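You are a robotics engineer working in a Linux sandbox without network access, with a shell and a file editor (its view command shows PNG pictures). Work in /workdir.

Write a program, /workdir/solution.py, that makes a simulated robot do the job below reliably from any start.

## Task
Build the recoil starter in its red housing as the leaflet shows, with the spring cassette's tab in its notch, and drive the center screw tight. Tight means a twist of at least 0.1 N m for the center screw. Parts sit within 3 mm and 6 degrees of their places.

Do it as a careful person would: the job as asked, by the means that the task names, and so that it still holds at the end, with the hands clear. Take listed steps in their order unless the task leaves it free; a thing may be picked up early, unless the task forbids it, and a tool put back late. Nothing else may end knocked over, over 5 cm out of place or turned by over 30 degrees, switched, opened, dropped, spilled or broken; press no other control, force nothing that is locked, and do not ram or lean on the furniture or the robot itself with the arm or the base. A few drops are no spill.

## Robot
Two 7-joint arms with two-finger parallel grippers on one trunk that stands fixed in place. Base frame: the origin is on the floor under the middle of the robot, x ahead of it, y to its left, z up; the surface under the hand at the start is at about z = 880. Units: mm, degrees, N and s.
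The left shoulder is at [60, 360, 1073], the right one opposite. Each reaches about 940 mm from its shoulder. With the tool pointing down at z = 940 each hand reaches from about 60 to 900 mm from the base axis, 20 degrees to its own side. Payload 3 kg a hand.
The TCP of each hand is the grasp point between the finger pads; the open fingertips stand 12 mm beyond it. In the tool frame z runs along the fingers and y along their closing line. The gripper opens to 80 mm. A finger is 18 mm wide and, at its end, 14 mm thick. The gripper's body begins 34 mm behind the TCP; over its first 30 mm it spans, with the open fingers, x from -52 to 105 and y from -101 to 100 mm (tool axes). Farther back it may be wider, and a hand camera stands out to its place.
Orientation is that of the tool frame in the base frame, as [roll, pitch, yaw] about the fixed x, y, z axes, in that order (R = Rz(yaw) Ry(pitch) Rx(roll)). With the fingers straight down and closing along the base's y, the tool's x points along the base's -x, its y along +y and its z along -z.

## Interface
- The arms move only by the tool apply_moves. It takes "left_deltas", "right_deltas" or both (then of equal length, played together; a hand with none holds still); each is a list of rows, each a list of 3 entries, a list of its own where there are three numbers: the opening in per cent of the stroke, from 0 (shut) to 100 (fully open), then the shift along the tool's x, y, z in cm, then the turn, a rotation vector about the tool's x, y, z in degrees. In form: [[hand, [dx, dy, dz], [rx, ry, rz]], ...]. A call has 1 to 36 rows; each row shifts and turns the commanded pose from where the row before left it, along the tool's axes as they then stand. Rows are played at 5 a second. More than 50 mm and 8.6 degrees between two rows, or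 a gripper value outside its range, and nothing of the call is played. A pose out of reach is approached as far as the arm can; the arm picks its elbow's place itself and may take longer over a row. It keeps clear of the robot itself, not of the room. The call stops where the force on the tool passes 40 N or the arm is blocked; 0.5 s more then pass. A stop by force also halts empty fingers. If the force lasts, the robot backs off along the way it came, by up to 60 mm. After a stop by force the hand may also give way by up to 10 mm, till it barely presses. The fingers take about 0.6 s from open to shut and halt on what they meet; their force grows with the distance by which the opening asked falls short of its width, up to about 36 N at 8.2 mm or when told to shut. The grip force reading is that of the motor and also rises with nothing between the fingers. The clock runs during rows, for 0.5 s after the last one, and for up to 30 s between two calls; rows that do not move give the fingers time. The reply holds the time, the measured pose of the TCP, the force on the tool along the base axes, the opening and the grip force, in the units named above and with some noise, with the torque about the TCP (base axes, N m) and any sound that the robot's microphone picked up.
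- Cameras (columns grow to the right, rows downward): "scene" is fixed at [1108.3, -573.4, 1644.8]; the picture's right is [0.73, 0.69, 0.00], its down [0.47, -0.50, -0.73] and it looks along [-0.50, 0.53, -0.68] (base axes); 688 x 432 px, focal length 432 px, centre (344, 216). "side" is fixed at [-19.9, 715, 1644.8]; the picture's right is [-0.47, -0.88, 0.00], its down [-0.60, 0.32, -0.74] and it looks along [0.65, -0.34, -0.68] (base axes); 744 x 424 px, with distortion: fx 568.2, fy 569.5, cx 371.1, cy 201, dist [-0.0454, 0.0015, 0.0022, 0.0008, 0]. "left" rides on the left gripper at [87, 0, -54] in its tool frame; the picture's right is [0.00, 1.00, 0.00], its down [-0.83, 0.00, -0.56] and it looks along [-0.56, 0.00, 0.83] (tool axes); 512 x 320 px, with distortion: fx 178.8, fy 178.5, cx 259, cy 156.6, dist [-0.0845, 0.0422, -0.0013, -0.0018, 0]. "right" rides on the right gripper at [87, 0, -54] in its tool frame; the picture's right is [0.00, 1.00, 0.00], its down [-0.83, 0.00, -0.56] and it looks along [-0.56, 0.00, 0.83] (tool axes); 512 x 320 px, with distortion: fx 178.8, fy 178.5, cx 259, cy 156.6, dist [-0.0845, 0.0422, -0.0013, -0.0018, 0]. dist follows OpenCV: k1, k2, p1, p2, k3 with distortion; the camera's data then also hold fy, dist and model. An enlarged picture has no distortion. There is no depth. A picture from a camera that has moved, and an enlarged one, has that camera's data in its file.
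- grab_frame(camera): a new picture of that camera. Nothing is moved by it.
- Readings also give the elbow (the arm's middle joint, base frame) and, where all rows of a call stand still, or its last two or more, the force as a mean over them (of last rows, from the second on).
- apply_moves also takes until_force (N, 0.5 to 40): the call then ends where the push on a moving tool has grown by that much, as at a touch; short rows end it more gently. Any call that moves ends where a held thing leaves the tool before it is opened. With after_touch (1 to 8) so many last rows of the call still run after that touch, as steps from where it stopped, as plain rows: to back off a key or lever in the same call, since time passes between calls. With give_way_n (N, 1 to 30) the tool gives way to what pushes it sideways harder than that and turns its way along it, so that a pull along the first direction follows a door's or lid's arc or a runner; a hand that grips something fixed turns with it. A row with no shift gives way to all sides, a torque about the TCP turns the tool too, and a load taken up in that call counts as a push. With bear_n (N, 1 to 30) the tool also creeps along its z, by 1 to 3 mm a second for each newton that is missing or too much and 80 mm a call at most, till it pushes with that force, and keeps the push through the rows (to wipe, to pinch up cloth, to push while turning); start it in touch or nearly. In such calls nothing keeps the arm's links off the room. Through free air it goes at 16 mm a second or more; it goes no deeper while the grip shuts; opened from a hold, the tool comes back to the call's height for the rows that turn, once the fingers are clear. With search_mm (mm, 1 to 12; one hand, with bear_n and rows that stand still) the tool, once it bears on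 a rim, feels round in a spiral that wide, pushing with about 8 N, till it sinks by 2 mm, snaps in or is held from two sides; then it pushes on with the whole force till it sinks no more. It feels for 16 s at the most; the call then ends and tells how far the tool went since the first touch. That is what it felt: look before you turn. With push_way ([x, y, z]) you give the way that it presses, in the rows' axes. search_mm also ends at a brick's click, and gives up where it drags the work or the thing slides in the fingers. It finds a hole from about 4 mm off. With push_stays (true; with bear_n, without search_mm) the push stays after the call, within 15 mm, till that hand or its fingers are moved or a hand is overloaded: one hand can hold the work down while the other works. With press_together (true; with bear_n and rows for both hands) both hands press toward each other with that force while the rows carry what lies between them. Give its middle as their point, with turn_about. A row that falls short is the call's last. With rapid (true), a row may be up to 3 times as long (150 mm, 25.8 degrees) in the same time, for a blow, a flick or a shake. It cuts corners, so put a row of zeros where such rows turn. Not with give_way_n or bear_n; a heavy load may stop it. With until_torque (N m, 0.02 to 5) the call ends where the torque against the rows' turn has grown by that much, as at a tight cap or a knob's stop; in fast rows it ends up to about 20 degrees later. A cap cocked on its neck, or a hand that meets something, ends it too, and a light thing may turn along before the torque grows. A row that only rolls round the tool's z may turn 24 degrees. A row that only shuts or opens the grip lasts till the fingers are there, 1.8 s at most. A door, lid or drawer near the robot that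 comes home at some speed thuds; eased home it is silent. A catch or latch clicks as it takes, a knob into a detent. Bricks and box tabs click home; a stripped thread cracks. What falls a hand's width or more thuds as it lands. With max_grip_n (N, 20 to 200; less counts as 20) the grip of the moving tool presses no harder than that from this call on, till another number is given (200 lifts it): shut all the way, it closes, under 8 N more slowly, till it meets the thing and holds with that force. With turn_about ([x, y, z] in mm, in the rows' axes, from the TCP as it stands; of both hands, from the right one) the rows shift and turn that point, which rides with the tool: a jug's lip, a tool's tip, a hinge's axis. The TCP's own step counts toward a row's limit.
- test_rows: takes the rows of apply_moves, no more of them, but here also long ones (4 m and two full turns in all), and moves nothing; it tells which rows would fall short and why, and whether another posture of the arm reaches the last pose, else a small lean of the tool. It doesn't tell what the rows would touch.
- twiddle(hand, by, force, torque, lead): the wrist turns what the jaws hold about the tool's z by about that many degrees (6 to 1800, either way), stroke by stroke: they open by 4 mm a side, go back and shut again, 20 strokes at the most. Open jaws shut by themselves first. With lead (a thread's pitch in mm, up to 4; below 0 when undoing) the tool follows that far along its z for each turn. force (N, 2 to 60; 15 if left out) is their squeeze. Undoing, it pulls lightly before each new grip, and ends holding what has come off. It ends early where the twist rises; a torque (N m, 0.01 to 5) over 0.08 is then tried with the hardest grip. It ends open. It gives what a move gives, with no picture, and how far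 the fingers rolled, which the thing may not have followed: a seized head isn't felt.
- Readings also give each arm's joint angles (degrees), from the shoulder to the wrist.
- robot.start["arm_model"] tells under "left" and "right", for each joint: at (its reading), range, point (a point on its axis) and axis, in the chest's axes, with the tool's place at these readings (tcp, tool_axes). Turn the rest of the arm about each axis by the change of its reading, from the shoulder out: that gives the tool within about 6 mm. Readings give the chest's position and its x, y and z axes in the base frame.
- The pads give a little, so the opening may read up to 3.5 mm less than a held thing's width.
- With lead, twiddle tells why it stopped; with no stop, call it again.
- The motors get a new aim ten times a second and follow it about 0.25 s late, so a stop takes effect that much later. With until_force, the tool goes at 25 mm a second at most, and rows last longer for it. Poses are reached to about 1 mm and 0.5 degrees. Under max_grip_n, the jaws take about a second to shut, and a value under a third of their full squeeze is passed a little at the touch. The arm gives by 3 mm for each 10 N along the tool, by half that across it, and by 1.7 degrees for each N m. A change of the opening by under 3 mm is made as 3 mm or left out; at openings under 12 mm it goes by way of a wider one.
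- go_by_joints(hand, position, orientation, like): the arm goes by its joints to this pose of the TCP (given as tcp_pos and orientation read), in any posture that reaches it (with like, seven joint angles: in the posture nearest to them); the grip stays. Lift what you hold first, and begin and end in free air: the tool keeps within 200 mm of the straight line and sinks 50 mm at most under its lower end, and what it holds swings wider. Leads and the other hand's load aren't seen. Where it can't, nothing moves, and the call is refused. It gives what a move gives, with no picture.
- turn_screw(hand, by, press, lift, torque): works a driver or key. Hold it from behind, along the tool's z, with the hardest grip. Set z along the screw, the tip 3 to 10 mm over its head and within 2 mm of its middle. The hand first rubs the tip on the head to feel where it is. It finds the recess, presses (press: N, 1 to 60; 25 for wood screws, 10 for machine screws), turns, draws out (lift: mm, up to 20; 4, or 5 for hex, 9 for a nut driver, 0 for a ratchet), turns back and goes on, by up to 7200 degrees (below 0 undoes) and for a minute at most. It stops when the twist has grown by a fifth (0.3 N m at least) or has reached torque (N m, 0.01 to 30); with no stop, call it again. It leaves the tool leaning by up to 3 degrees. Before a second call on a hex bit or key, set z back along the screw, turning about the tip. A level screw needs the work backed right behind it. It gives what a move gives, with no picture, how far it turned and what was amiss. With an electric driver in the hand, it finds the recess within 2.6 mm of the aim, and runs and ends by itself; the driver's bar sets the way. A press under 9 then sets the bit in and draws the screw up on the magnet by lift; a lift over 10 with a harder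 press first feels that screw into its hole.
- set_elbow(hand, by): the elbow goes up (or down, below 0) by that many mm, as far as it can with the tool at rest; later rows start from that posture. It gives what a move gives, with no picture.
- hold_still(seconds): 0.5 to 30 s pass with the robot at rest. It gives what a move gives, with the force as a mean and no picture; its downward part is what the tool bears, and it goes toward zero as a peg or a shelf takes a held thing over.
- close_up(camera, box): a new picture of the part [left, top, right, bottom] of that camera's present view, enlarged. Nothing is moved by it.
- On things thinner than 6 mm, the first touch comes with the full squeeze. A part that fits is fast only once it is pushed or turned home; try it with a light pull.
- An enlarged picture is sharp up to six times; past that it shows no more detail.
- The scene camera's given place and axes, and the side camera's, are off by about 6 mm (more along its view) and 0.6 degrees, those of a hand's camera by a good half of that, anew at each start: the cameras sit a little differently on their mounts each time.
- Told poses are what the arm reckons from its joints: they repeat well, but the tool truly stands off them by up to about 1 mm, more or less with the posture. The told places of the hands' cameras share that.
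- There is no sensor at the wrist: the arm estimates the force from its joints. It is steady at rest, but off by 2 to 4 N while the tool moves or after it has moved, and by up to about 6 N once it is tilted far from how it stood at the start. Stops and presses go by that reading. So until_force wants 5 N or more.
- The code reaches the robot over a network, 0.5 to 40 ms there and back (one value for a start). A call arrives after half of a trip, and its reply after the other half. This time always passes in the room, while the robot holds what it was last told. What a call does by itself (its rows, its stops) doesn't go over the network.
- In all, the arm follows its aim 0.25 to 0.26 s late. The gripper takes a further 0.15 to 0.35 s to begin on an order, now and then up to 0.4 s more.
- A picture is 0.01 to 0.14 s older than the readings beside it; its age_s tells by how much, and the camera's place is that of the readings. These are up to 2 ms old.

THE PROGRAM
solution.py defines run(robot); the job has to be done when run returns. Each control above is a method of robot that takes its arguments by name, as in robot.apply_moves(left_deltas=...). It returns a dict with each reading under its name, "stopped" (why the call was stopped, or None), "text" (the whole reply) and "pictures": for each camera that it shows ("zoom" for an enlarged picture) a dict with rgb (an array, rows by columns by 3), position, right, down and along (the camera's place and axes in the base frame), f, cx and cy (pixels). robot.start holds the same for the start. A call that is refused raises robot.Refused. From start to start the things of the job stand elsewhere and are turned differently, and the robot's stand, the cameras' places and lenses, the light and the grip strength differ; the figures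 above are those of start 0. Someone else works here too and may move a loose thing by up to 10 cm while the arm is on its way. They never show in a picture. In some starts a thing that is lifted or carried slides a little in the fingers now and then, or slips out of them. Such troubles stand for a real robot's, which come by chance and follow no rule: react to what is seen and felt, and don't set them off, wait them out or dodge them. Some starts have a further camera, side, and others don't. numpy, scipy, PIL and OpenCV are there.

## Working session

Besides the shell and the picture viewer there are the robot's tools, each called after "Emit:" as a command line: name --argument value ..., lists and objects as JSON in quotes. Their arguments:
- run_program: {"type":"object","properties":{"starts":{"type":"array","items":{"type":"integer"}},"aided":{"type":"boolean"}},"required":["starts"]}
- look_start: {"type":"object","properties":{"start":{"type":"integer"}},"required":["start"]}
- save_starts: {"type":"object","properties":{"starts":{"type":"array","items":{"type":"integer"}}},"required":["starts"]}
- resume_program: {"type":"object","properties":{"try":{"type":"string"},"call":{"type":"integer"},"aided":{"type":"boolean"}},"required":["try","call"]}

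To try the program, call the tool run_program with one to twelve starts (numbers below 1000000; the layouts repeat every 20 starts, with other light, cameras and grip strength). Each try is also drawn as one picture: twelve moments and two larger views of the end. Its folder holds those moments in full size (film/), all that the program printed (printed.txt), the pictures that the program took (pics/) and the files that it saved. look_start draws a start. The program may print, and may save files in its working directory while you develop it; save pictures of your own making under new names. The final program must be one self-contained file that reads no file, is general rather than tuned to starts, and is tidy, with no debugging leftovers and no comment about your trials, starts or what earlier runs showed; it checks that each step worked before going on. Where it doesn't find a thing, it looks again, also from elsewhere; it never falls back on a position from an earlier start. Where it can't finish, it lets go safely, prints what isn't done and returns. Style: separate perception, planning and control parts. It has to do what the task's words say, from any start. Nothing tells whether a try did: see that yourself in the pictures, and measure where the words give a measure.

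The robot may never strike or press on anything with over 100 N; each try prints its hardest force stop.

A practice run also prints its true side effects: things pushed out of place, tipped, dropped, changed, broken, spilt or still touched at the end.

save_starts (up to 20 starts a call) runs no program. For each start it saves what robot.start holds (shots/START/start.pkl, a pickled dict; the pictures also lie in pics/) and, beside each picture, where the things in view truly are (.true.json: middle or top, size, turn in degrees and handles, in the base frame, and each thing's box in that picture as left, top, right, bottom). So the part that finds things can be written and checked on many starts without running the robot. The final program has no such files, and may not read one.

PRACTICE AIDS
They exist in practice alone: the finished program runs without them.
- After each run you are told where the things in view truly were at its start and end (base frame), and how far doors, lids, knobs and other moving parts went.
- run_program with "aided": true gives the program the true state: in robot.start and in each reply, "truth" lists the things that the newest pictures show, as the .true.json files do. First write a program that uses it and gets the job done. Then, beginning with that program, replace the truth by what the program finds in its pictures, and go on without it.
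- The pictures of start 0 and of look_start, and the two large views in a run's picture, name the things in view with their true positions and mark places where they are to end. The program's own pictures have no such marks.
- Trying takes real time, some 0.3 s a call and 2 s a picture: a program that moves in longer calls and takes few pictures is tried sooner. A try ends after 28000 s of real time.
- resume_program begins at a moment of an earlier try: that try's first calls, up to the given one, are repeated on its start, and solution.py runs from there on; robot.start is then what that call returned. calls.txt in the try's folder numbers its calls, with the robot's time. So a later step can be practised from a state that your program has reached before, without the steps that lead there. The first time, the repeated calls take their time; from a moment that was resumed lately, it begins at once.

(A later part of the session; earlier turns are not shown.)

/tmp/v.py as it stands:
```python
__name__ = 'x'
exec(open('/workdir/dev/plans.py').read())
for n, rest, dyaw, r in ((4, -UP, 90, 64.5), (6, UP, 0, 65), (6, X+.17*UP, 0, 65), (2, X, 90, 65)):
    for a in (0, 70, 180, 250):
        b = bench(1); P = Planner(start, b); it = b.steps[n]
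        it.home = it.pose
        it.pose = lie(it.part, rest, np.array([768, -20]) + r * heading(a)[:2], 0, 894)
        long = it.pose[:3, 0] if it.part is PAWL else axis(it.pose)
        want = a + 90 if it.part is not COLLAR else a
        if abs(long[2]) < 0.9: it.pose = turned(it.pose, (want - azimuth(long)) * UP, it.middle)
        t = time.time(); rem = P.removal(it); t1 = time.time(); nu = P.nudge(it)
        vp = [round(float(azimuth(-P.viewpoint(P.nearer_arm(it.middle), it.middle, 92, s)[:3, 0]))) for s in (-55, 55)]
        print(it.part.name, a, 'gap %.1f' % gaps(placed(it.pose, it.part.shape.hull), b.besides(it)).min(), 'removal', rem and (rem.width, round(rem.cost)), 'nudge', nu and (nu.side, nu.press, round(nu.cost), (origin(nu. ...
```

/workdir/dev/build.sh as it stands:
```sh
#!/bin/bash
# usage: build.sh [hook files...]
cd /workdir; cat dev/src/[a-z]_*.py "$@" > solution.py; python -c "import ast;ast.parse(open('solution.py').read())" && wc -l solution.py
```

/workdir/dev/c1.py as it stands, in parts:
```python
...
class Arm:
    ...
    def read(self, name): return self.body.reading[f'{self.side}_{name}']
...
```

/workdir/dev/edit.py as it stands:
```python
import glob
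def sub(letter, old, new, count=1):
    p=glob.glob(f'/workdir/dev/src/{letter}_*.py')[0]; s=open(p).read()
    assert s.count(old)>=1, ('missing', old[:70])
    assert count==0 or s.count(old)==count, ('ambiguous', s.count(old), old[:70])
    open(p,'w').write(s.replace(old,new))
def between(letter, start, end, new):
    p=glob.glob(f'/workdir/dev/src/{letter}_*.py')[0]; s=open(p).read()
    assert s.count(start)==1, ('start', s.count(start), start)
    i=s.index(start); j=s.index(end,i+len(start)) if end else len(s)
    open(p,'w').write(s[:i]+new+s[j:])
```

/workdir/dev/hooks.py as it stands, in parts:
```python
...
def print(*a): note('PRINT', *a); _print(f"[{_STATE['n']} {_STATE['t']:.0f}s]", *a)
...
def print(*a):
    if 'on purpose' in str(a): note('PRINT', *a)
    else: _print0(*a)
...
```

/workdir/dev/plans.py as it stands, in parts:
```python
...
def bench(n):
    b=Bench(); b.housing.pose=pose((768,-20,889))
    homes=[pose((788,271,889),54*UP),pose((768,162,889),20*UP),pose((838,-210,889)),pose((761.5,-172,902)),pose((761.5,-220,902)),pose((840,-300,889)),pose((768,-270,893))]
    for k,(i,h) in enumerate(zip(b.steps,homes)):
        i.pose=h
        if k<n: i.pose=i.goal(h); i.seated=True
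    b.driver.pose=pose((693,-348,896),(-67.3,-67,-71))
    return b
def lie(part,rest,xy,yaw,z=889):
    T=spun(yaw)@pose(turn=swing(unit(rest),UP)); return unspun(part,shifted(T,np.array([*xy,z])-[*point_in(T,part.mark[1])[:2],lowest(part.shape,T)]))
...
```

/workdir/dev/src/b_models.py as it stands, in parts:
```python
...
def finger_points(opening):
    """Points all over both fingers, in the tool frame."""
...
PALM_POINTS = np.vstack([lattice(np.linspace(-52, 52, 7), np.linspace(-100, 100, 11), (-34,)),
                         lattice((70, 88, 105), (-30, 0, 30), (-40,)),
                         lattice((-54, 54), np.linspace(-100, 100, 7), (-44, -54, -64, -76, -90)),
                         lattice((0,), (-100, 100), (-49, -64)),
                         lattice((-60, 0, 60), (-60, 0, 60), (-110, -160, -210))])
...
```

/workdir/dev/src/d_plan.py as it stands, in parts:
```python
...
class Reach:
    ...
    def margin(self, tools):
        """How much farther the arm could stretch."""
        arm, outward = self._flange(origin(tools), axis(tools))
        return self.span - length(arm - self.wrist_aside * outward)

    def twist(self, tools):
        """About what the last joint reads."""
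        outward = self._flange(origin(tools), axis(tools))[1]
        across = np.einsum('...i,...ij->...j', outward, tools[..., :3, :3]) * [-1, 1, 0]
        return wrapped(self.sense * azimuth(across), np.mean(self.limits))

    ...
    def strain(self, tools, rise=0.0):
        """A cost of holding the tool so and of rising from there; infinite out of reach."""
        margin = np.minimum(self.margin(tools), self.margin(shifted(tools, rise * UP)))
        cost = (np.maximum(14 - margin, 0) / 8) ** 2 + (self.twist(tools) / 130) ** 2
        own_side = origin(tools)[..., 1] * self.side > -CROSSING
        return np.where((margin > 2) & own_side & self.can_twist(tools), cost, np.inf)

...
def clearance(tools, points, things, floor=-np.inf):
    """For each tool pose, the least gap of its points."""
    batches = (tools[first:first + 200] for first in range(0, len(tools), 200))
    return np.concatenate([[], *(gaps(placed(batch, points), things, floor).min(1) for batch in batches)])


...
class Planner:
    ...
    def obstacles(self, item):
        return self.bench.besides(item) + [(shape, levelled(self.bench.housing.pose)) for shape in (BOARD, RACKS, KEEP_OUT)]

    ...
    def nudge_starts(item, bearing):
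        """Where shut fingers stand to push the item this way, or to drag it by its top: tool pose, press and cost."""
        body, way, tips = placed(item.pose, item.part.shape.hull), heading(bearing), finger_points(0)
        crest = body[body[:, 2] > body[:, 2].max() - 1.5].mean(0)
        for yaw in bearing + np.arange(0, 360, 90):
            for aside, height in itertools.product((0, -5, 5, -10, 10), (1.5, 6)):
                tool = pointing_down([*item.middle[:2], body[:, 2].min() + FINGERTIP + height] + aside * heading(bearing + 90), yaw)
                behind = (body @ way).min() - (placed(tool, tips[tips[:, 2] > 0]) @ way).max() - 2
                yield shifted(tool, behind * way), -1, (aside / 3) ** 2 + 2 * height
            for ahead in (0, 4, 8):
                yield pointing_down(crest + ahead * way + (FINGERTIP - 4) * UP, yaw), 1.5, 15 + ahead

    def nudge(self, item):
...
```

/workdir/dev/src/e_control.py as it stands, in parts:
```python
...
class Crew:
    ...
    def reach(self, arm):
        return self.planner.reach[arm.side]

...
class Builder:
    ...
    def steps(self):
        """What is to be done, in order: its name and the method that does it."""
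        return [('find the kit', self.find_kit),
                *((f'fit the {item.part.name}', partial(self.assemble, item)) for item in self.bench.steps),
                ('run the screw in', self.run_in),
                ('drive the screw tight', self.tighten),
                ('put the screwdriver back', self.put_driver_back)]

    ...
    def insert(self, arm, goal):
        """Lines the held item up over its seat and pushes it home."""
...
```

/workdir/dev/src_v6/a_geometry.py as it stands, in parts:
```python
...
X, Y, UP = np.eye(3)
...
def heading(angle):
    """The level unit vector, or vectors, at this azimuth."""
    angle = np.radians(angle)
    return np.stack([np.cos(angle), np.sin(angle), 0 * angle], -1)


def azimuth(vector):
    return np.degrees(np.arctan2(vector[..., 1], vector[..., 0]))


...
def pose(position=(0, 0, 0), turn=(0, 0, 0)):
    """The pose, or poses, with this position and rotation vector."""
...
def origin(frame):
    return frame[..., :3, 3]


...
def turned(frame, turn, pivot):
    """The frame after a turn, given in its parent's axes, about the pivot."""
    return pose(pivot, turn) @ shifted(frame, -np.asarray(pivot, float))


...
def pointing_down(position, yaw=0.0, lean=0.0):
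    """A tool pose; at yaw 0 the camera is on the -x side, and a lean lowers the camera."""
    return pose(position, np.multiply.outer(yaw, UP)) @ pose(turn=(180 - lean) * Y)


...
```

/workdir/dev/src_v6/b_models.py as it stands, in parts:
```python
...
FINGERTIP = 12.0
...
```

```bash
cd /workdir; sed -n 420,780p dev/src/e_control.py
```

```text
        """With the other hand's camera, measures the held driver's tip against the screw's head."""
        helper, plate, screw = self.crew.other(arm), self.bench.plate, self.bench.screw
        frame, views = arm.pose @ arm.hold.frame, []
        for tool in self.planner.side_views(helper.side, screw.middle):
            self.crew.travel(helper, tool, alone=False)
            views.append(helper.view(origin(frame) + 8 * UP, 38))
            align(views[-1:], PLATE.shape, plate.pose, [(SCREW.standing, screw.pose)])
            align(views[-1:], SCREW.standing, screw.pose, [], 0.3)
        bit = track(DRIVER.shape, views, frame, [], (4, 2, 1.5, 0))
        if bit.support < FAINT:
            raise Setback('the bit does not show over the screw')
        pads = point_in(frame, DRIVING_JAW.point)
        frame = turned(frame, swing(origin(frame) - pads, origin(bit.pose) - pads), pads)
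        arm.hold.frame = inverse(arm.pose) @ moved_to(frame, origin(bit.pose))


class Builder:
    """The steps of the job."""

    def __init__(self, robot):
        self.crew = Crew(robot)
        self.bench, self.planner, self.scout = self.crew.bench, self.crew.planner, Scout(self.crew)
        self.shaken = False

    def steps(self):
        """What is to be done, in order: its name and the method that does it."""
        return [('find the kit', self.find_kit),
                *((f'fit the {item.part.name}', partial(self.assemble, item)) for item in self.bench.steps),
                ('run the screw in', self.run_in),
                ('drive the screw tight', self.tighten),
                ('put the screwdriver back', self.put_driver_back)]

    def persist(self, step):
        patience = PATIENCE
        while True:
            try:
                return step()
            except Setback as setback:
                patience -= setback.weight
                if patience <= 0:
                    raise Unfinished(f'too much went wrong, and now {setback}') from setback
                print(f'Trying again: {setback}.')
                self.shaken = True
                self.let_go()

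    def let_go(self):
        """Puts back whatever a hand still holds or, failing that, lays it down where the hand is."""
        for arm in self.crew.arms.values():
            with suppress(Setback):
                if arm.hold:
                    self.set_down(arm, arm.hold.source)
            with suppress(Setback):
                if arm.hold:
                    arm.shift((self.bench.table - lowest(arm.hold.item.part.shape, arm.pose @ arm.hold.frame)) * UP,
                              step=3, until_force=6)
                    self.release(arm)

    def withdraw(self):
        self.let_go()
        for arm in self.crew.arms.values():
            with suppress(Setback):
                self.crew.park(arm)

    def find_kit(self):
        self.scout.calibrate()
        self.scout.survey()

    def close_on(self, arm, item, frame, plan, away, others):
        """From a short way off: a last look at the item, then the fingers go round it and shut.

        Returns the item's pose as seen.
        """
        part = item.part
        views = [arm.view(point_in(frame, part.shape.middle), min(part.shape.radius + 10, 100))]
        seen = track(part.at_rest(frame), views, frame, others, (1.2, 0.7, 0.5, 2 * (part.period > 0)))
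        if seen.support < FAINT and views[0].unblocked(placed(frame, part.shape.core), others).mean() < 0.4:
            seen.pose = frame
        elif seen.support < FAINT or difference(seen.pose, frame)[0] > 6 + part.shape.radius / 25:
            item.mirages.append(point_in(frame, part.shape.middle))
            raise Setback(f'the {part.name} is no longer where it was')
        tool = seen.pose @ plan.grasp
        item.refused.append(tool)
        arm.settle(shifted(tool, 14 * away))
        stopped = arm.move(tool, step=2, until_force=8)
        if not stopped or difference(arm.pose, tool)[0] < 3:
            if stopped:
                arm.shift(away)
            arm.grip(0, max_grip_n=part.grip)
            if -plan.shrink < arm.opening - plan.width < 2:
                item.refused, item.mirages = [], []
                return seen.pose
            arm.grip(min(arm.opening, plan.width) + SPARE)
        arm.shift(15 * away, step=4)
        raise Setback(f'the fingers did not get a hold on the {part.name}')

    def take(self, item, plan):
        """Picks the item up as planned; returns the arm."""
        arm = self.crew.arms[plan.side]
        arm.gap, away = plan.width + SPARE, way_out(item.pose @ plan.grasp)
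        item.refused.append(item.pose @ plan.grasp)
        self.crew.travel(arm, shifted(item.pose @ plan.grasp, APPROACH * away))
        item.refused.pop()
        frame = self.close_on(arm, item, item.pose, plan, away, self.bench.besides(item))
        arm.hold = Hold(item, inverse(arm.pose) @ frame, arm.opening, frame)
        item.pose, item.seated, item.doubtful = None, False, False
        item.home = frame if item.home is None else item.home
        arm.shift(16 * UP, step=4)
        return arm

    def pass_on(self, giver, plan):
        """Holds the item out for the other hand, which takes it over; returns that arm."""
        hold, taker, onward = giver.hold, self.crew.other(giver), plan.onward
        shape = hold.item.part.shape
        self.crew.travel(giver, plan.goal @ inverse(hold.frame))
        self.scout.measure_held(giver, [giver.view(point_in(plan.goal, shape.middle), shape.radius + 10)], (1.2, 1.2, 3, 3))
        frame = giver.pose @ hold.frame
        tool, taker.gap = frame @ onward.grasp, onward.width + SPARE
        self.crew.travel(taker, tool @ pose(-STAND_OFF * UP), alone=False)
        try:
            taker.move(tool @ pose(-APPROACH * UP), step=12)
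            giver.pause()
            frame = self.close_on(taker, hold.item, frame, onward, -axis(tool), giver.fingers)
        except Setback:
            taker.move(tool @ pose(-STAND_OFF * UP), step=12)
            raise
        upright = moved_to(onward.goal, origin(hold.source))
        upright = shifted(upright, (lowest(shape, hold.source) - lowest(shape, upright)) * UP)
        taker.hold = Hold(hold.item, inverse(taker.pose) @ frame, taker.opening, upright)
        giver.release(plan.width + SPARE)
        giver.move(giver.aim @ pose(-20 * UP), step=4)
        giver.move(giver.aim @ pose(-STAND_OFF * UP), step=15)
        return taker

    def release(self, arm):
        """Opens a little and rises off the item."""
        item = arm.hold.item
        item.pose, item.refused = arm.pose @ arm.hold.frame, []
        arm.release(arm.hold.opening + 7)
        arm.shift(15 * UP, step=4)

    def set_down(self, arm, frame):
        tool = frame @ inverse(arm.hold.frame)
        self.crew.travel(arm, shifted(tool, 18 * UP))
        arm.settle(shifted(tool, 14 * UP))
        arm.move(shifted(tool, -4 * UP), step=2, until_force=6)
        self.release(arm)

    def lay_out(self, item):
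        """Lays the item back in its old place, or else out in the open; tells whether there was a way to."""
        homeward = item.home is not None and not item.at_home() and (item.part.standing is None or tilt_of(item.pose) < 10)
        plan = homeward and self.planner.homing(item) or self.planner.removal(item)
        if plan:
            self.set_down(self.take(item, plan), plan.goal)
        return plan is not None

    def push_clear(self, item):
        """Pushes or drags the item toward the open with shut fingers; tells whether there was a way to."""
        plan = self.planner.nudge(item)
        if plan is None:
            return False
        arm, start = self.crew.arms[plan.side], item.pose @ plan.grasp
        arm.gap = plan.width
        item.nudged.append(start)
        self.crew.travel(arm, shifted(start, APPROACH * UP))
        arm.settle(shifted(start, 14 * UP))
        if arm.move(start, step=2, until_force=8):
            arm.shift(-plan.press * UP)
        arm.shift(origin(plan.goal) - origin(item.pose), step=3, until_force=10)
        arm.shift(15 * UP, step=4)
        item.pose, item.whereabouts, item.refused = None, origin(plan.goal), []
        return True

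    def get_at(self, item):
        """Finds the item, and pushes it elsewhere where the fingers keep failing on it."""
        self.scout.locate(item)
        if self.bench.beside_reel(item, item.pose):
            raise Stuck(item, 'has fallen in beside the reel')
        if len(item.refused) > 2 and self.push_clear(item):
            self.get_at(item)
        elif len(item.refused) > 4:
            item.refused = []
            raise Stuck(item, 'gives the fingers no hold')

    def move_aside(self, item):
        if not (self.lay_out(item) or self.push_clear(item)):
            raise Stuck(item, 'cannot be taken as it lies')

    def fetch(self, item, planning):
        """Finds the item and picks it up, after moving it if it lies badly; returns the arm and the plan."""
        for _ in range(4):
            self.get_at(item)
            plan = planning(item)
            if plan:
                return self.take(item, plan), plan
            self.move_aside(item)
        raise Setback(f'the {item.part.name} still lies badly')

    def take_out(self, item):
        """Brings the item out of the housing, if it is in there."""
        for _ in range(4):
            if self.bench.may_be_inside(item):
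                self.get_at(item)
            if not self.bench.may_be_inside(item):
                item.buried = False
                return
            self.move_aside(item)
        raise Setback(f'the {item.part.name} is still in the housing')

    def push_home(self, arm, goal):
        """Pushes the held item down, afresh from where it catches while that helps; returns how proud it stays."""
        heights = [origin(arm.pose @ arm.hold.frame)[2] - origin(goal)[2]]
        for _ in range(3):
            stopped = arm.shift(-(heights[-1] + 3.5) * UP, step=1.5, until_force=8)
            heights.append(origin(arm.pose @ arm.hold.frame)[2] - origin(goal)[2])
            if not stopped or heights[-1] < 2 or heights[-2] - heights[-1] < 4:
                break
        return heights[-1]

    def insert(self, arm, goal):
        """Lines the held item up over its seat and pushes it home."""
        item = arm.hold.item
        self.crew.travel(arm, shifted(goal @ inverse(arm.hold.frame), (item.part.entry + 7) * UP))
        for count, peck in enumerate(PECKS):
            self.scout.measure_fit(arm)
            goal = item.goal(arm.pose @ arm.hold.frame)
            tool = shifted(goal @ inverse(arm.hold.frame), peck)
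            arm.settle(shifted(tool, (item.part.entry + 3) * UP), origin(arm.hold.frame))
            proud = self.push_home(arm, goal)
            if proud < min(0.55 * item.part.entry, 2 + count / 2):
                arm.move(shifted(item.goal(goal, exact=True) @ inverse(arm.hold.frame), max(proud, 0) * UP), step=1)
                return
            arm.move(shifted(tool, (item.part.entry + 7) * UP), step=4)
        raise Setback(f'the {item.part.name} does not go in')

    def fit(self, item):
        """Brings one part to its seat, after clearing what is in its way, and checks that it sits there."""
        for cover in self.bench.above(item):
            self.take_out(cover)
        if item.pose is not None and item.sits() and self.scout.confirm(item):
            return
        arm, plan = self.fetch(item, self.planner.delivery)
        if plan.onward:
            arm, plan = self.pass_on(arm, plan), plan.onward
        self.insert(arm, plan.goal)
        self.release(arm)
        if not self.scout.confirm(item):
            raise Setback(f'the {item.part.name} does not sit in its place')

    def dig_out(self):
        """Takes out all that is on the reel, the reel, and then what has fallen in beside it."""
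        for item in sorted(self.bench.above(self.bench.cassette), key=lambda item: item.buried):
            self.take_out(item)

    def assemble(self, last):
        """Fits the parts that do not sit yet, in their order, up to this one."""
        steps = self.bench.steps
        try:
            if self.shaken:
                self.scout.recheck()
                self.shaken = any(item.home is not None and not item.seated for item in steps)
            if any(item.buried for item in steps):
                self.dig_out()
            for item in steps[:steps.index(last) + 1]:
                if not item.seated:
                    self.fit(item)
        except Stuck as stuck:
            stuck.item.forget_if_doubtful()
            stuck.item.buried |= self.bench.reel.seated and self.bench.may_be_inside(stuck.item)
            raise

    def run_in(self):
        """Turns the screw down with the fingers."""
        if not self.bench.screw.seated:
            self.assemble(self.bench.screw)
        arm = self.crew.nearer(self.bench.screw.middle)
        for _ in range(8):
            arm.gap = SCREW.jaws[0].width + SPARE
            self.crew.travel(arm, shifted(self.planner.over_screw(arm.side), 14 * UP))
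            self.scout.refit_base(self.bench.screw, [arm.view(self.bench.plate.middle, 32)], self.bench.screw.pose)
            left, tool = self.bench.thread_left, self.planner.over_screw(arm.side)
            arm.settle(shifted(tool, 7 * UP))
            arm.move(tool, step=2, until_force=8)
            hard = arm.twiddle(min(left / PITCH + 0.7, 2.7), PITCH)
            arm.shift(12 * UP, step=4)
            self.bench.screw.pose = shifted(self.bench.screw.pose, -min(left, 2.7 * PITCH) * UP)
            self.bench.screw.seated = self.scout.inspect(self.bench.screw)
            if not self.bench.screw.seated:
                raise Setback('the screw does not show in its hole')
            if self.bench.thread_left < (1.0 if hard else 0.3):
                return
        raise Unfinished('the screw does not run in')

    def tighten(self):
        arm, plan = self.fetch(self.bench.driver, lambda driver: self.planner.driving(driver.pose))
        for _ in range(8):
            self.stand_on_screw(arm, plan.goal)
            if self.stroke(arm):
                self.crew.park(self.crew.other(arm))
                return
        raise Setback('the screw does not get tight')

    def stand_on_screw(self, arm, goal):
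        """Sets the held driver upright, with its tip on the middle of the screw's head."""
        self.crew.travel(arm, shifted(goal @ inverse(arm.hold.frame), 14 * UP), alone=False)
        for _ in range(4):
            self.scout.measure_bit(arm)
            miss = origin(goal) - origin(arm.pose @ arm.hold.frame)
            arm.settle(shifted(goal @ inverse(arm.hold.frame), 5 * UP), origin(arm.hold.frame))
            if length(miss[:2]) < 1.2:
                break
        arm.shift(-12 * UP, step=1, until_force=6)

    def stroke(self, arm):
        """Turns the driver on under a light push and lifts it off; tells whether the screw was tight."""
        tip, down = origin(arm.hold.frame).tolist(), (-UP @ arm.pose[:3, :3]).tolist()

        def turn(angle):
            rows = [arm.row(turn=np.multiply(down, angle / 4))] * 4 + [arm.row()] * 2
            arm.play(rows, turn_about=tip, bear_n=10, push_way=down)
            return arm.torque

        idle = loaded = turn(0)
        for _ in range(round(STROKE / 6)):
            loaded = turn(6)
            if loaded > idle + 2.2 * TIGHT:
                break
        turn(-6)
        arm.rise(15)
        return loaded - arm.torque > TIGHT

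    def put_driver_back(self):
        driver = self.bench.driver
        self.let_go()
        for _ in range(3):
            self.scout.locate(driver)
            if driver.at_home():
                return
            arm, plan = self.fetch(driver, self.planner.homing)
            self.set_down(arm, plan.goal)
        raise Unfinished('the screwdriver does not stay in its place')


def run(robot):
    builder = Builder(robot)
    steps = builder.steps()
    try:
        while steps:
            builder.persist(steps[0][1])
            del steps[0]
        print('The starter is built and its screw is tight.')
    except Unfinished as reason:
        print(f'Stopped: {reason}. Not done: {", ".join(name for name, _ in steps)}.')
    finally:
        builder.withdraw()
```

```bash
cd /workdir; dev/build.sh; cat > /tmp/w.py <<'E'
__name__ = 'x'
exec(open('/workdir/dev/plans.py').read())
b = bench(1); P = Planner(start, b); it = b.steps[4]
it.home = it.pose
a=0
it.pose = lie(it.part, -UP, np.array([768, -20]) + 64.5 * heading(a)[:2], 0, 894)
it.pose = turned(it.pose, (a+90 - azimuth(it.pose[:3,0])) * UP, it.middle)
things = P.obstacles(it)
for tool, press, cost in P.nudge_starts(it, 180):
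    if press>0:
        print(origin(tool).round(1), azimuth(-tool[:3,0]).round(), 'fing', clearance(tool[None], finger_points(0), things).round(1), 'palm', clearance(tool[None], PALM_POINTS, things).round(1), {s:(r.margin(tool).round(), r.twist(tool).round(), r.strain(tool,20).round(1)) for s,r in P.reach.items()})
E
OMP_NUM_THREADS=1 python /tmp/w.py; grep -n "def pointing_down" -A8 dev/src/a_geometry.py; grep -n "PALM\b\|PALM_POINTS =\|def finger_points\|def finger_shape" -A3 dev/src/b_models.py | head -50
```

```text
2304 solution.py
[834.4 -30.3 917.3] 180.0 fing [-2.4] palm [10.] {'left': (np.float64(-62.0), np.float64(-153.0), np.float64(inf)), 'right': (np.float64(-36.0), np.float64(-157.0), np.float64(inf))}
[830.4 -30.3 917.3] 180.0 fing [-1.8] palm [10.] {'left': (np.float64(-58.0), np.float64(-153.0), np.float64(inf)), 'right': (np.float64(-32.0), np.float64(-157.0), np.float64(inf))}
[826.4 -30.3 917.3] 180.0 fing [-0.1] palm [10.] {'left': (np.float64(-55.0), np.float64(-153.0), np.float64(inf)), 'right': (np.float64(-29.0), np.float64(-157.0), np.float64(inf))}
[834.4 -30.3 917.3] -90.0 fing [-7.8] palm [10.] {'left': (np.float64(-62.0), np.float64(-63.0), np.float64(inf)), 'right': (np.float64(-36.0), np.float64(113.0), np.float64(inf))}
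[830.4 -30.3 917.3] -90.0 fing [-4.2] palm [10.] {'left': (np.float64(-58.0), np.float64(-63.0), np.float64(inf)), 'right': (np.float64(-32.0), np.float64(113.0), np.float64(inf))}
[826.4 -30.3 917.3] -90.0 fing [-1.8] palm [10.] {'left': (np.float64(-55.0), np.float64(-63.0), np.float64(inf)), 'right': (np.float64(-29.0), np.float64(113.0), np.float64(inf))}
[834.4 -30.3 917.3] -0.0 fing [-2.4] palm [10.] {'left': (np.float64(-62.0), np.float64(27.0), np.float64(inf)), 'right': (np.float64(-36.0), np.float64(23.0), np.float64(inf))}
[830.4 -30.3 917.3] -0.0 fing [-1.8] palm [10.] {'left': (np.float64(-58.0), np.float64(27.0), np.float64(inf)), 'right': (np.float64(-32.0), np.float64(23.0), np.float64(inf))}
[826.4 -30.3 917.3] -0.0 fing [-0.1] palm [10.] {'left': (np.float64(-55.0), np.float64(27.0), np.float64(inf)), 'right': (np.float64(-29.0), np.float64(23.0), np.float64(inf))}
[834.4 -30.3 917.3] 90.0 fing [-7.8] palm [10.] {'left': (np.float64(-62.0), np.float64(117.0), np.float64(inf)), 'right': (np.float64(-36.0), np.float64(-67.0), np.float64(inf))}
[830.4 -30.3 917.3] 90.0 fing [-4.2] palm [10.] {'left': (np.float64(-58.0), np.float64(117.0), np.float64(inf)), 'right': (np.float64(-32.0), np.float64(-67.0), np.float64(inf))}
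[826.4 -30.3 917.3] 90.0 fing [-1.8] palm [10.] {'left': (np.float64(-55.0), np.float64(117.0), np.float64(inf)), 'right': (np.float64(-29.0), np.float64(-67.0), np.float64(inf))}
125:def pointing_down(position, yaw=0.0, lean=0.0):
126-    """A tool pose; at yaw 0 the camera is on the -x side, and a lean lowers the camera."""
127-    return pose(position, np.multiply.outer(yaw, UP)) @ pose(turn=(180 - lean) * Y)
128-
129-
130-class Solid:
131-    """An outline in the xy plane, drawn out along z from low to high."""
132-
133-    def __init__(self, low, high, centre, reach):
14:def finger_shape(opening):
15-    """Both fingers at an opening, as the hand camera sees them, in FINGER_AXES."""
16-    solids, edges = [], []
17-    for side in (-1, 1):
--
37:def finger_points(opening):
38-    """Points all over both fingers, in the tool frame."""
39-    layers = [(7, 0, 12, FINGERTIP), *((8.7, 0, 14, z) for z in (10, 5, 0, -5)),
40-              (9.4, 9, 19, -10), (10, 11, 24, -15), (10.5, 14, 29, -21), (11, 18, 34, -28)]
--
46:PALM = Shape([box((-52, 52), (-100, 100), (-95, -34)), box((52, 105), (-30, 30), (-80, -38)), Round(60, -220, -95)])
47:PALM_POINTS = np.vstack([lattice(np.linspace(-52, 52, 7), np.linspace(-100, 100, 11), (-34,)),
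48-                         lattice((70, 88, 105), (-30, 0, 30), (-40,)),
49-                         lattice((-54, 54), np.linspace(-100, 100, 7), (-44, -54, -64, -76, -90)),
50-                         lattice((0,), (-100, 100), (-49, -64)),
```

```bash
cd /workdir; cat > /tmp/ed.py <<'E'
import sys; sys.path.insert(0,'/workdir/dev')
from edit import *
sub('d', """            for ahead in (0, 4, 8):
                yield pointing_down(crest + ahead * way + (FINGERTIP - 4) * UP, yaw), 1.5, 15 + ahead
""", """            for ahead, lean in itertools.product((0, 4, 8), (0, 10, 16)):
                yield pointing_down(crest + ahead * way - 4 * UP, yaw, lean) @ pose(-FINGERTIP * UP), 1.5, 15 + ahead + lean / 2
""")
E
python /tmp/ed.py; dev/build.sh; OMP_NUM_THREADS=1 python /tmp/w.py | sed 's/np.float64//g' | sed -n 19,27p;  OMP_NUM_THREADS=1 timeout 550 python /tmp/v.py
```

```text
2304 solution.py
[834.4 -30.3 917.3] -0.0 fing [-2.4] palm [10.] {'left': ((-62.0), (27.0), (inf)), 'right': ((-36.0), (23.0), (inf))}
[832.3 -30.3 917.1] -0.0 fing [-2.] palm [5.6] {'left': ((-28.0), (28.0), (inf)), 'right': ((-1.0), (24.0), (inf))}
[831.1 -30.3 916.8] -0.0 fing [-1.8] palm [2.5] {'left': ((-10.0), (29.0), (inf)), 'right': ((18.0), (25.0), (0.0))}
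[830.4 -30.3 917.3] -0.0 fing [-1.8] palm [10.] {'left': ((-58.0), (27.0), (inf)), 'right': ((-32.0), (23.0), (inf))}
[828.3 -30.3 917.1] -0.0 fing [-1.8] palm [5.2] {'left': ((-25.0), (28.0), (inf)), 'right': ((2.0), (24.0), (inf))}
[827.1 -30.3 916.8] -0.0 fing [-1.8] palm [1.8] {'left': ((-6.0), (29.0), (inf)), 'right': ((21.0), (25.0), (0.0))}
[826.4 -30.3 917.3] -0.0 fing [-0.1] palm [10.] {'left': ((-55.0), (27.0), (inf)), 'right': ((-29.0), (23.0), (inf))}
[824.3 -30.3 917.1] -0.0 fing [0.3] palm [4.7] {'left': ((-21.0), (28.0), (inf)), 'right': ((6.0), (24.0), (1.4))}
[823.1 -30.3 916.8] -0.0 fing [0.7] palm [2.7] {'left': ((-2.0), (29.0), (inf)), 'right': ((25.0), (26.0), (0.0))}
pawl 0 gap -0.4 removal None nudge None views [42, 5] 4 8 s
pawl 70 gap -0.0 removal None nudge ('left', -1, 125, array([12.,  3.])) views [-5, -2] 3 8 s
pawl 180 gap -0.0 removal (np.float64(6.0), 96) nudge ('left', -1, 48, array([ -3., -12.])) views [46, -71] 4 8 s
pawl 250 gap -0.0 removal (np.float64(9.0), 71) nudge ('right', 1.5, 57, array([ 6., 10.])) views [-40, 4] 4 8 s
center screw 0 gap -0.0 removal None nudge ('right', 1.5, 78, array([-12.,  -3.])) views [42, 5] 4 8 s
center screw 70 gap -0.0 removal (np.float64(12.0), 105) nudge ('left', 1.5, 58, array([ -6., -10.])) views [-5, -2] 7 7 s
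center screw 180 gap -0.0 removal (np.float64(12.0), 93) nudge ('right', 1.5, 49, array([20.,  0.])) views [86, -70] 8 8 s
center screw 250 gap -0.0 removal (np.float64(12.0), 101) nudge ('right', 1.5, 55, array([ 6., 10.])) views [-40, 4] 8 8 s
center screw 0 gap -1.8 removal None nudge None views [42, 5] 3 8 s
center screw 70 gap -1.3 removal (np.float64(6.0), 44) nudge ('left', -1, 162, array([12.,  3.])) views [-5, 38] 4 8 s
center screw 180 gap -0.0 removal (np.float64(6.0), 42) nudge ('right', -1, 26, array([-6., 10.])) views [46, 89] 5 8 s
center screw 250 gap -0.0 removal (np.float64(6.0), 43) nudge ('right', 1.5, 56, array([ 3., 12.])) views [-40, 4] 4 9 s
friction collar 0 gap 0.0 removal None nudge ('right', 1.5, 65, array([-20.,   0.])) views [42, 5] 3 8 s
friction collar 70 gap 0.0 removal None nudge ('left', 1.5, 48, array([ -8., -14.])) views [-5, -2] 3 7 s
friction collar 180 gap 0.0 removal None nudge ('right', 1.5, 39, array([20.,  0.])) views [86, -70] 4 7 s
friction collar 250 gap 0.0 removal None nudge ('right', 1.5, 44, array([ 7., 27.])) views [-40, 4] 4 8 s
```

```bash
cd /workdir; sed -i 's/itertools.product((0, 4, 8), (0, 10, 16))/itertools.product((1, 5, 9), (0, 10, 16))/' dev/src/d_plan.py; cat dev/mkgap.sh; cat dev/gaps.py; cat dev/mkdrop.sh; cat dev/brief.sh; dev/mkgap.sh "{'pawl':1, 'center screw':1}" "the center screw"
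```

```text
#!/bin/bash
cd /workdir; sed "s/{DROPS}/$1/; s/{LAST}/'$2'/" dev/gaps.py > /tmp/x.py; dev/build.sh dev/hooks.py /tmp/x.py

DROP = {DROPS}
LAST = {LAST}
_RNG = []
def _drop(b, arm, goal):
    item, rng = arm.hold.item, _RNG[0]
    shape, centre = item.part.shape, origin(b.bench.housing.pose)
    reach = b.crew.reach(arm)
    for _ in range(200):
        angle = rng.uniform(0, 360)
        radial, tangent = heading(angle), heading(angle + 90)
        frame = goal
        if item.part is PAWL:
            frame = spun(angle + rng.choice([90, -90]))
        if item.part is COLLAR:
            tool = goal @ inverse(arm.hold.frame)
            frame = spun(angle + rng.choice([90, -90]) - azimuth(tool[:3, 1])) @ goal
            frame = pose(turn=tangent * rng.choice([-60, 60])) @ frame
        frame = shifted(frame, centre + 64.5 * radial - point_in(frame, shape.middle))
        frame = shifted(frame, (centre[2] + 36 - lowest(shape, frame)) * UP)
        tool = frame @ inverse(arm.hold.frame)
        room = clearance(tool[None], PALM_POINTS, b.planner.obstacles(item), b.bench.level)[0]
        if np.isfinite(reach.strain(tool, 25)) and reach.strain(tool, 25) < 3 and room > 5: break
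    else:
        note('NO WAY TO DROP'); DROP[item.part.name] = 0; return
    b.crew.travel(arm, tool)
    arm.settle(tool, origin(arm.hold.frame))
    arm.release(arm.opening + 8)
    arm.shift(30 * UP)
    arm.gap = 0
    item.pose, item.whereabouts = None, origin(arm.pose)
    r = b.crew.body.call('close_up', camera='scene', box=[0, 0, 688, 432])
    seen = [(t['centre'], t['yaw'], t['tilt']) for t in _STATE['truth'] if item.part.name.split()[-1] in t['name']]
    note('DROPPED', item.part.name, round(angle), seen)
    DROP[item.part.name] -= 1
    raise Setback('(dropped on purpose)')
_old_insert = Builder.insert
def _insert(b, arm, goal):
    if DROP.get(arm.hold.item.part.name) and (arm.hold.item.part is not PAWL or b.bench.pawls[0].seated): _drop(b, arm, goal)
    return _old_insert(b, arm, goal)
Builder.insert = _insert
def _run(robot):
    b = Builder(robot)
    seed = int(robot.start['pictures']['scene']['rgb'].sum()) % 100000
    _RNG.append(np.random.default_rng(seed))
    try:
        for name, step in b.steps():
            b.persist(step)
            note('DONE', name)
            if LAST in name: break
        print('built')
    except Unfinished as e:
        print('STOPPED', e)
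    finally:
        b.withdraw()
#!/bin/bash
# usage: mkdrop.sh "{'rope reel':3}" reel
cd /workdir; sed "s/{DROPS}/$1/; s/{LAST}/'$2'/" dev/drops.py > /tmp/x.py; dev/build.sh dev/hooks.py /tmp/x.py
#!/bin/bash
# usage: brief.sh RUN : events after each drop, in short
awk '/DROPPED|PRINT/{f=1} f' /workdir/runs/$1/events.txt | grep -E "DROPPED|PRINT|PASSED|DELIVERY|HOMING|NUDGE|REMOVAL|DONE|Traceback|Error|SITS.*False|STROKE${3:+|$3}" | grep -v "on purpose" | sed -E "s/np.float64//g; s/'starter pawl', //g; s/\[[-0-9., ]{25,}\]//g; s/ +/ /g; s/Trying again: //; s/ , / /g; s/'goal', ,? ?'twist', //g; s/'//g; s/^\[([0-9]+) [0-9]+s\]/\1/; s/spring |rope |friction |center //g" | cut -c1-${2:-150}
2432 solution.py
```

Emit:
run_program --starts '[116,117]' --aided true

```text
start 116: the program ran to its end; ended at 993 s after 630 calls; force stops 0; side effects: none; picture: runs/046_start116/film.png
truly, at the start (base frame, mm): spring cassette middle [785.0, 268.0, 894.0], turned -35.0 degrees; rope reel middle [768.0, 162.0, 902.0], turned -70.0 degrees; starter pawl middle [772.0, -172.0, 902.0], turned -90.0 degrees; starter pawl middle [772.0, -220.0, 902.0], turned -90.0 degrees; friction collar middle [838.0, -210.0, 894.0], turned -90.0 degrees; friction plate middle [840.0, -300.0, 894.0], turned -90.0 degrees; center screw middle [768.0, -270.0, 902.0], turned -90.0 degrees; cross screwdriver middle [694.0, -248.0, 904.0], turned -90.0 degrees; starter job board middle [768.0, -20.0, 903.0], turned -90.0 degrees; starter housing middle [777.0, -1.0, 915.0], turned -90.0 degrees
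truly, at the end (base frame, mm): spring cassette middle [765.0, -20.0, 899.0], turned -90.0 degrees; rope reel middle [737.0, 181.0, 902.0], turned -69.0 degrees; starter pawl middle [773.0, -172.0, 902.0], turned -89.0 degrees; starter pawl middle [721.0, -66.0, 909.0], turned -147.0 degrees; friction collar middle [838.0, -210.0, 894.0], turned 30.0 degrees; friction plate middle [841.0, -300.0, 894.0], turned -90.0 degrees; center screw middle [768.0, -270.0, 902.0], turned -90.0 degrees; cross screwdriver middle [695.0, -248.0, 904.0], turned -90.0 degrees; starter leaflet middle [662.0, 635.0, 1013.0], turned -70.0 degrees; maple block middle [770.0, -590.0, 915.0], turned 100.0 degrees; starter job board middle [768.0, -20.0, 903.0], turned -90.0 degrees; starter housing middle [778.0, -1.0, 915.0], turned -90.0 degrees
truly, parts that move: measuring drawer slides from 0 (shut) to 352 (open) mm: 0 at the start, 0 to 0 on the way, 0 at the end; spanners drawer slides from 0 (shut) to 352 (open) mm: 0 at the start, 0 to 0 on the way, 0 at the end; tire inflator pressure dial turns from 0 (shut) to 120 (open) degrees: 0 at the start, 0 to 0 on the way, 0 at the end; tire inflator start button slides from 0 (shut) to 4 (open) mm: -0 at the start, -0 to -0 on the way, -0 at the end; locks drawer slides from 0 (shut) to 352 (open) mm: 0 at the start, 0 to 0 on the way, 0 at the end
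[302 446s] Trying again: the pawl is nowhere to be seen.
[451 675s] Trying again: the pawl is nowhere to be seen.
[503 760s] Trying again: the pawl is nowhere to be seen.
[563 868s] Trying again: the pawl is nowhere to be seen.
[629 991s] STOPPED too much went wrong, and now the pawl is nowhere to be seen

start 117: the program ran to its end; ended at 1120 s after 641 calls; force stops 0; side effects: none; picture: runs/046_start117/film.png
truly, at the start (base frame, mm): spring cassette middle [785.0, 268.0, 894.0], turned -35.0 degrees; rope reel middle [768.0, 162.0, 902.0], turned -70.0 degrees; starter pawl middle [772.0, -172.0, 902.0], turned -90.0 degrees; starter pawl middle [772.0, -220.0, 902.0], turned -90.0 degrees; friction collar middle [838.0, -210.0, 894.0], turned -90.0 degrees; friction plate middle [840.0, -300.0, 894.0], turned -90.0 degrees; center screw middle [768.0, -270.0, 902.0], turned -90.0 degrees; starter housing middle [777.0, -1.0, 915.0], turned -90.0 degrees; starter job board middle [768.0, -20.0, 903.0], turned -90.0 degrees; cross screwdriver middle [694.0, -248.0, 904.0], turned -90.0 degrees; tire inflator pressure dial middle [922.0, 5.0, 940.0], turned to 0.0 degrees (shut 0.0, open 120.0); tire inflator start button middle [929.0, -50.0, 928.0], slid to -0.0 (shut 0.0, open 4.0)
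truly, at the end (base frame, mm): spring cassette middle [762.0, -19.0, 899.0], turned -91.0 degrees; rope reel middle [768.0, 161.0, 902.0], turned -68.0 degrees; starter pawl middle [772.0, -172.0, 902.0], turned -90.0 degrees; starter pawl middle [809.0, 4.0, 898.0], turned -129.0 degrees; friction collar middle [838.0, -210.0, 894.0], turned 27.0 degrees; friction plate middle [840.0, -300.0, 894.0], turned -90.0 degrees; center screw middle [768.0, -270.0, 902.0], turned -90.0 degrees; cross screwdriver middle [694.0, -248.0, 904.0], turned -90.0 degrees; starter leaflet middle [662.0, 607.0, 1013.0], turned -55.0 degrees; maple block middle [770.0, -590.0, 915.0], turned 100.0 degrees; starter job board middle [768.0, -20.0, 903.0], turned -90.0 degrees; starter housing middle [776.0, -1.0, 915.0], turned -90.0 degrees
truly, parts that move: tire inflator pressure dial turns from 0 (shut) to 120 (open) degrees: 0 at the start, 0 to 0 on the way, 0 at the end; tire inflator start button slides from 0 (shut) to 4 (open) mm: -0 at the start, -0 to -0 on the way, -0 at the end; measuring drawer slides from 0 (shut) to 352 (open) mm: 0 at the start, 0 to 0 on the way, 0 at the end; spanners drawer slides from 0 (shut) to 352 (open) mm: 0 at the start, 0 to 0 on the way, 0 at the end; locks drawer slides from 0 (shut) to 352 (open) mm: 0 at the start, 0 to 0 on the way, 0 at the end
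[326 476s] Trying again: the pawl is nowhere to be seen.
[517 814s] Trying again: the pawl is still in the housing.
[591 976s] Trying again: the pawl cannot be taken as it lies.
[607 1015s] Trying again: the pawl cannot be taken as it lies.
[623 1057s] Trying again: the pawl cannot be taken as it lies.
[640 1102s] STOPPED too much went wrong, and now the pawl cannot be taken as it lies
```

```bash
cd /workdir; cat dev/ev.sh; dev/brief.sh 046_start116 170 | head -40; echo; dev/brief.sh 046_start117 170 | head -50
```

```text
ev () 
{ 
    awk -F'[[ ]' -v a=$2 -v b=$3 '$2>=a && $2<=b' runs/$1/events.txt | sed -E 's/stopped in row ([0-9]+) \((left|right) hand\): the force on the tool changed.*/touch row \1/; s/ +/ /g' | cut -c1-170
}
231 DROPPED pawl 230 [([771.0, -39.0, 927.0], -91.0, 0), ([721.0, -66.0, 909.0], -147.0, 90)]
302 PRINT the pawl is nowhere to be seen.
331 HOMING pawl (right, 30, cost, 6.3, (-65.0)) 0.3s
355 HOMING collar (right, 22.9, cost, 2.9, (11.0)) 0.9s
381 HOMING reel (left, 57.8, cost, 3.3, (21.0)) 0.7s
451 PRINT the pawl is nowhere to be seen.
503 PRINT the pawl is nowhere to be seen.
563 PRINT the pawl is nowhere to be seen.
629 PRINT STOPPED too much went wrong, and now the pawl is nowhere to be seen

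240 DROPPED pawl 284 [([767.0, 0.0, 927.0], 90.0, 0), ([823.0, -54.0, 902.0], -45.0, 180)]
326 PRINT the pawl is nowhere to be seen.
356 HOMING pawl (right, 30, cost, 7.5, (116.0)) 0.3s
385 HOMING collar (right, 22.9, cost, 2.9, (11.0)) 0.9s
407 HOMING reel (left, 57.8, cost, 3.3, (22.0)) 0.7s
459 REMOVAL pawl None 2.8s
459 NUDGE pawl (right, 0, cost, 55.2, (57.0)) 7.6s
473 REMOVAL pawl None 2.8s
473 NUDGE pawl (right, 0, cost, 67.9, (82.0)) 8.1s
491 REMOVAL pawl None 2.5s
491 NUDGE pawl (right, 0, cost, 76.8, (56.0)) 8.4s
506 REMOVAL pawl None 2.7s
506 NUDGE pawl (right, 0, cost, 53.8, (68.0)) 8.6s
517 PRINT the pawl is still in the housing.
534 REMOVAL pawl None 2.8s
534 NUDGE pawl (right, 0, cost, 73.7, (12.0)) 9.6s
555 REMOVAL pawl None 2.6s
555 NUDGE pawl (left, 0, cost, 71.3, (-5.0)) 7.9s
573 REMOVAL pawl None 2.8s
573 NUDGE pawl (right, 0, cost, 72.0, (9.0)) 8.3s
591 REMOVAL pawl None 2.8s
591 NUDGE pawl None 8.9s
591 PRINT the pawl cannot be taken as it lies.
607 REMOVAL pawl None 3.3s
607 NUDGE pawl None 10.2s
607 PRINT the pawl cannot be taken as it lies.
623 REMOVAL pawl None 3.1s
623 NUDGE pawl None 9.5s
623 PRINT the pawl cannot be taken as it lies.
640 REMOVAL pawl None 2.8s
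640 NUDGE pawl None 9.5s
640 PRINT STOPPED too much went wrong, and now the pawl cannot be taken as it lies
```

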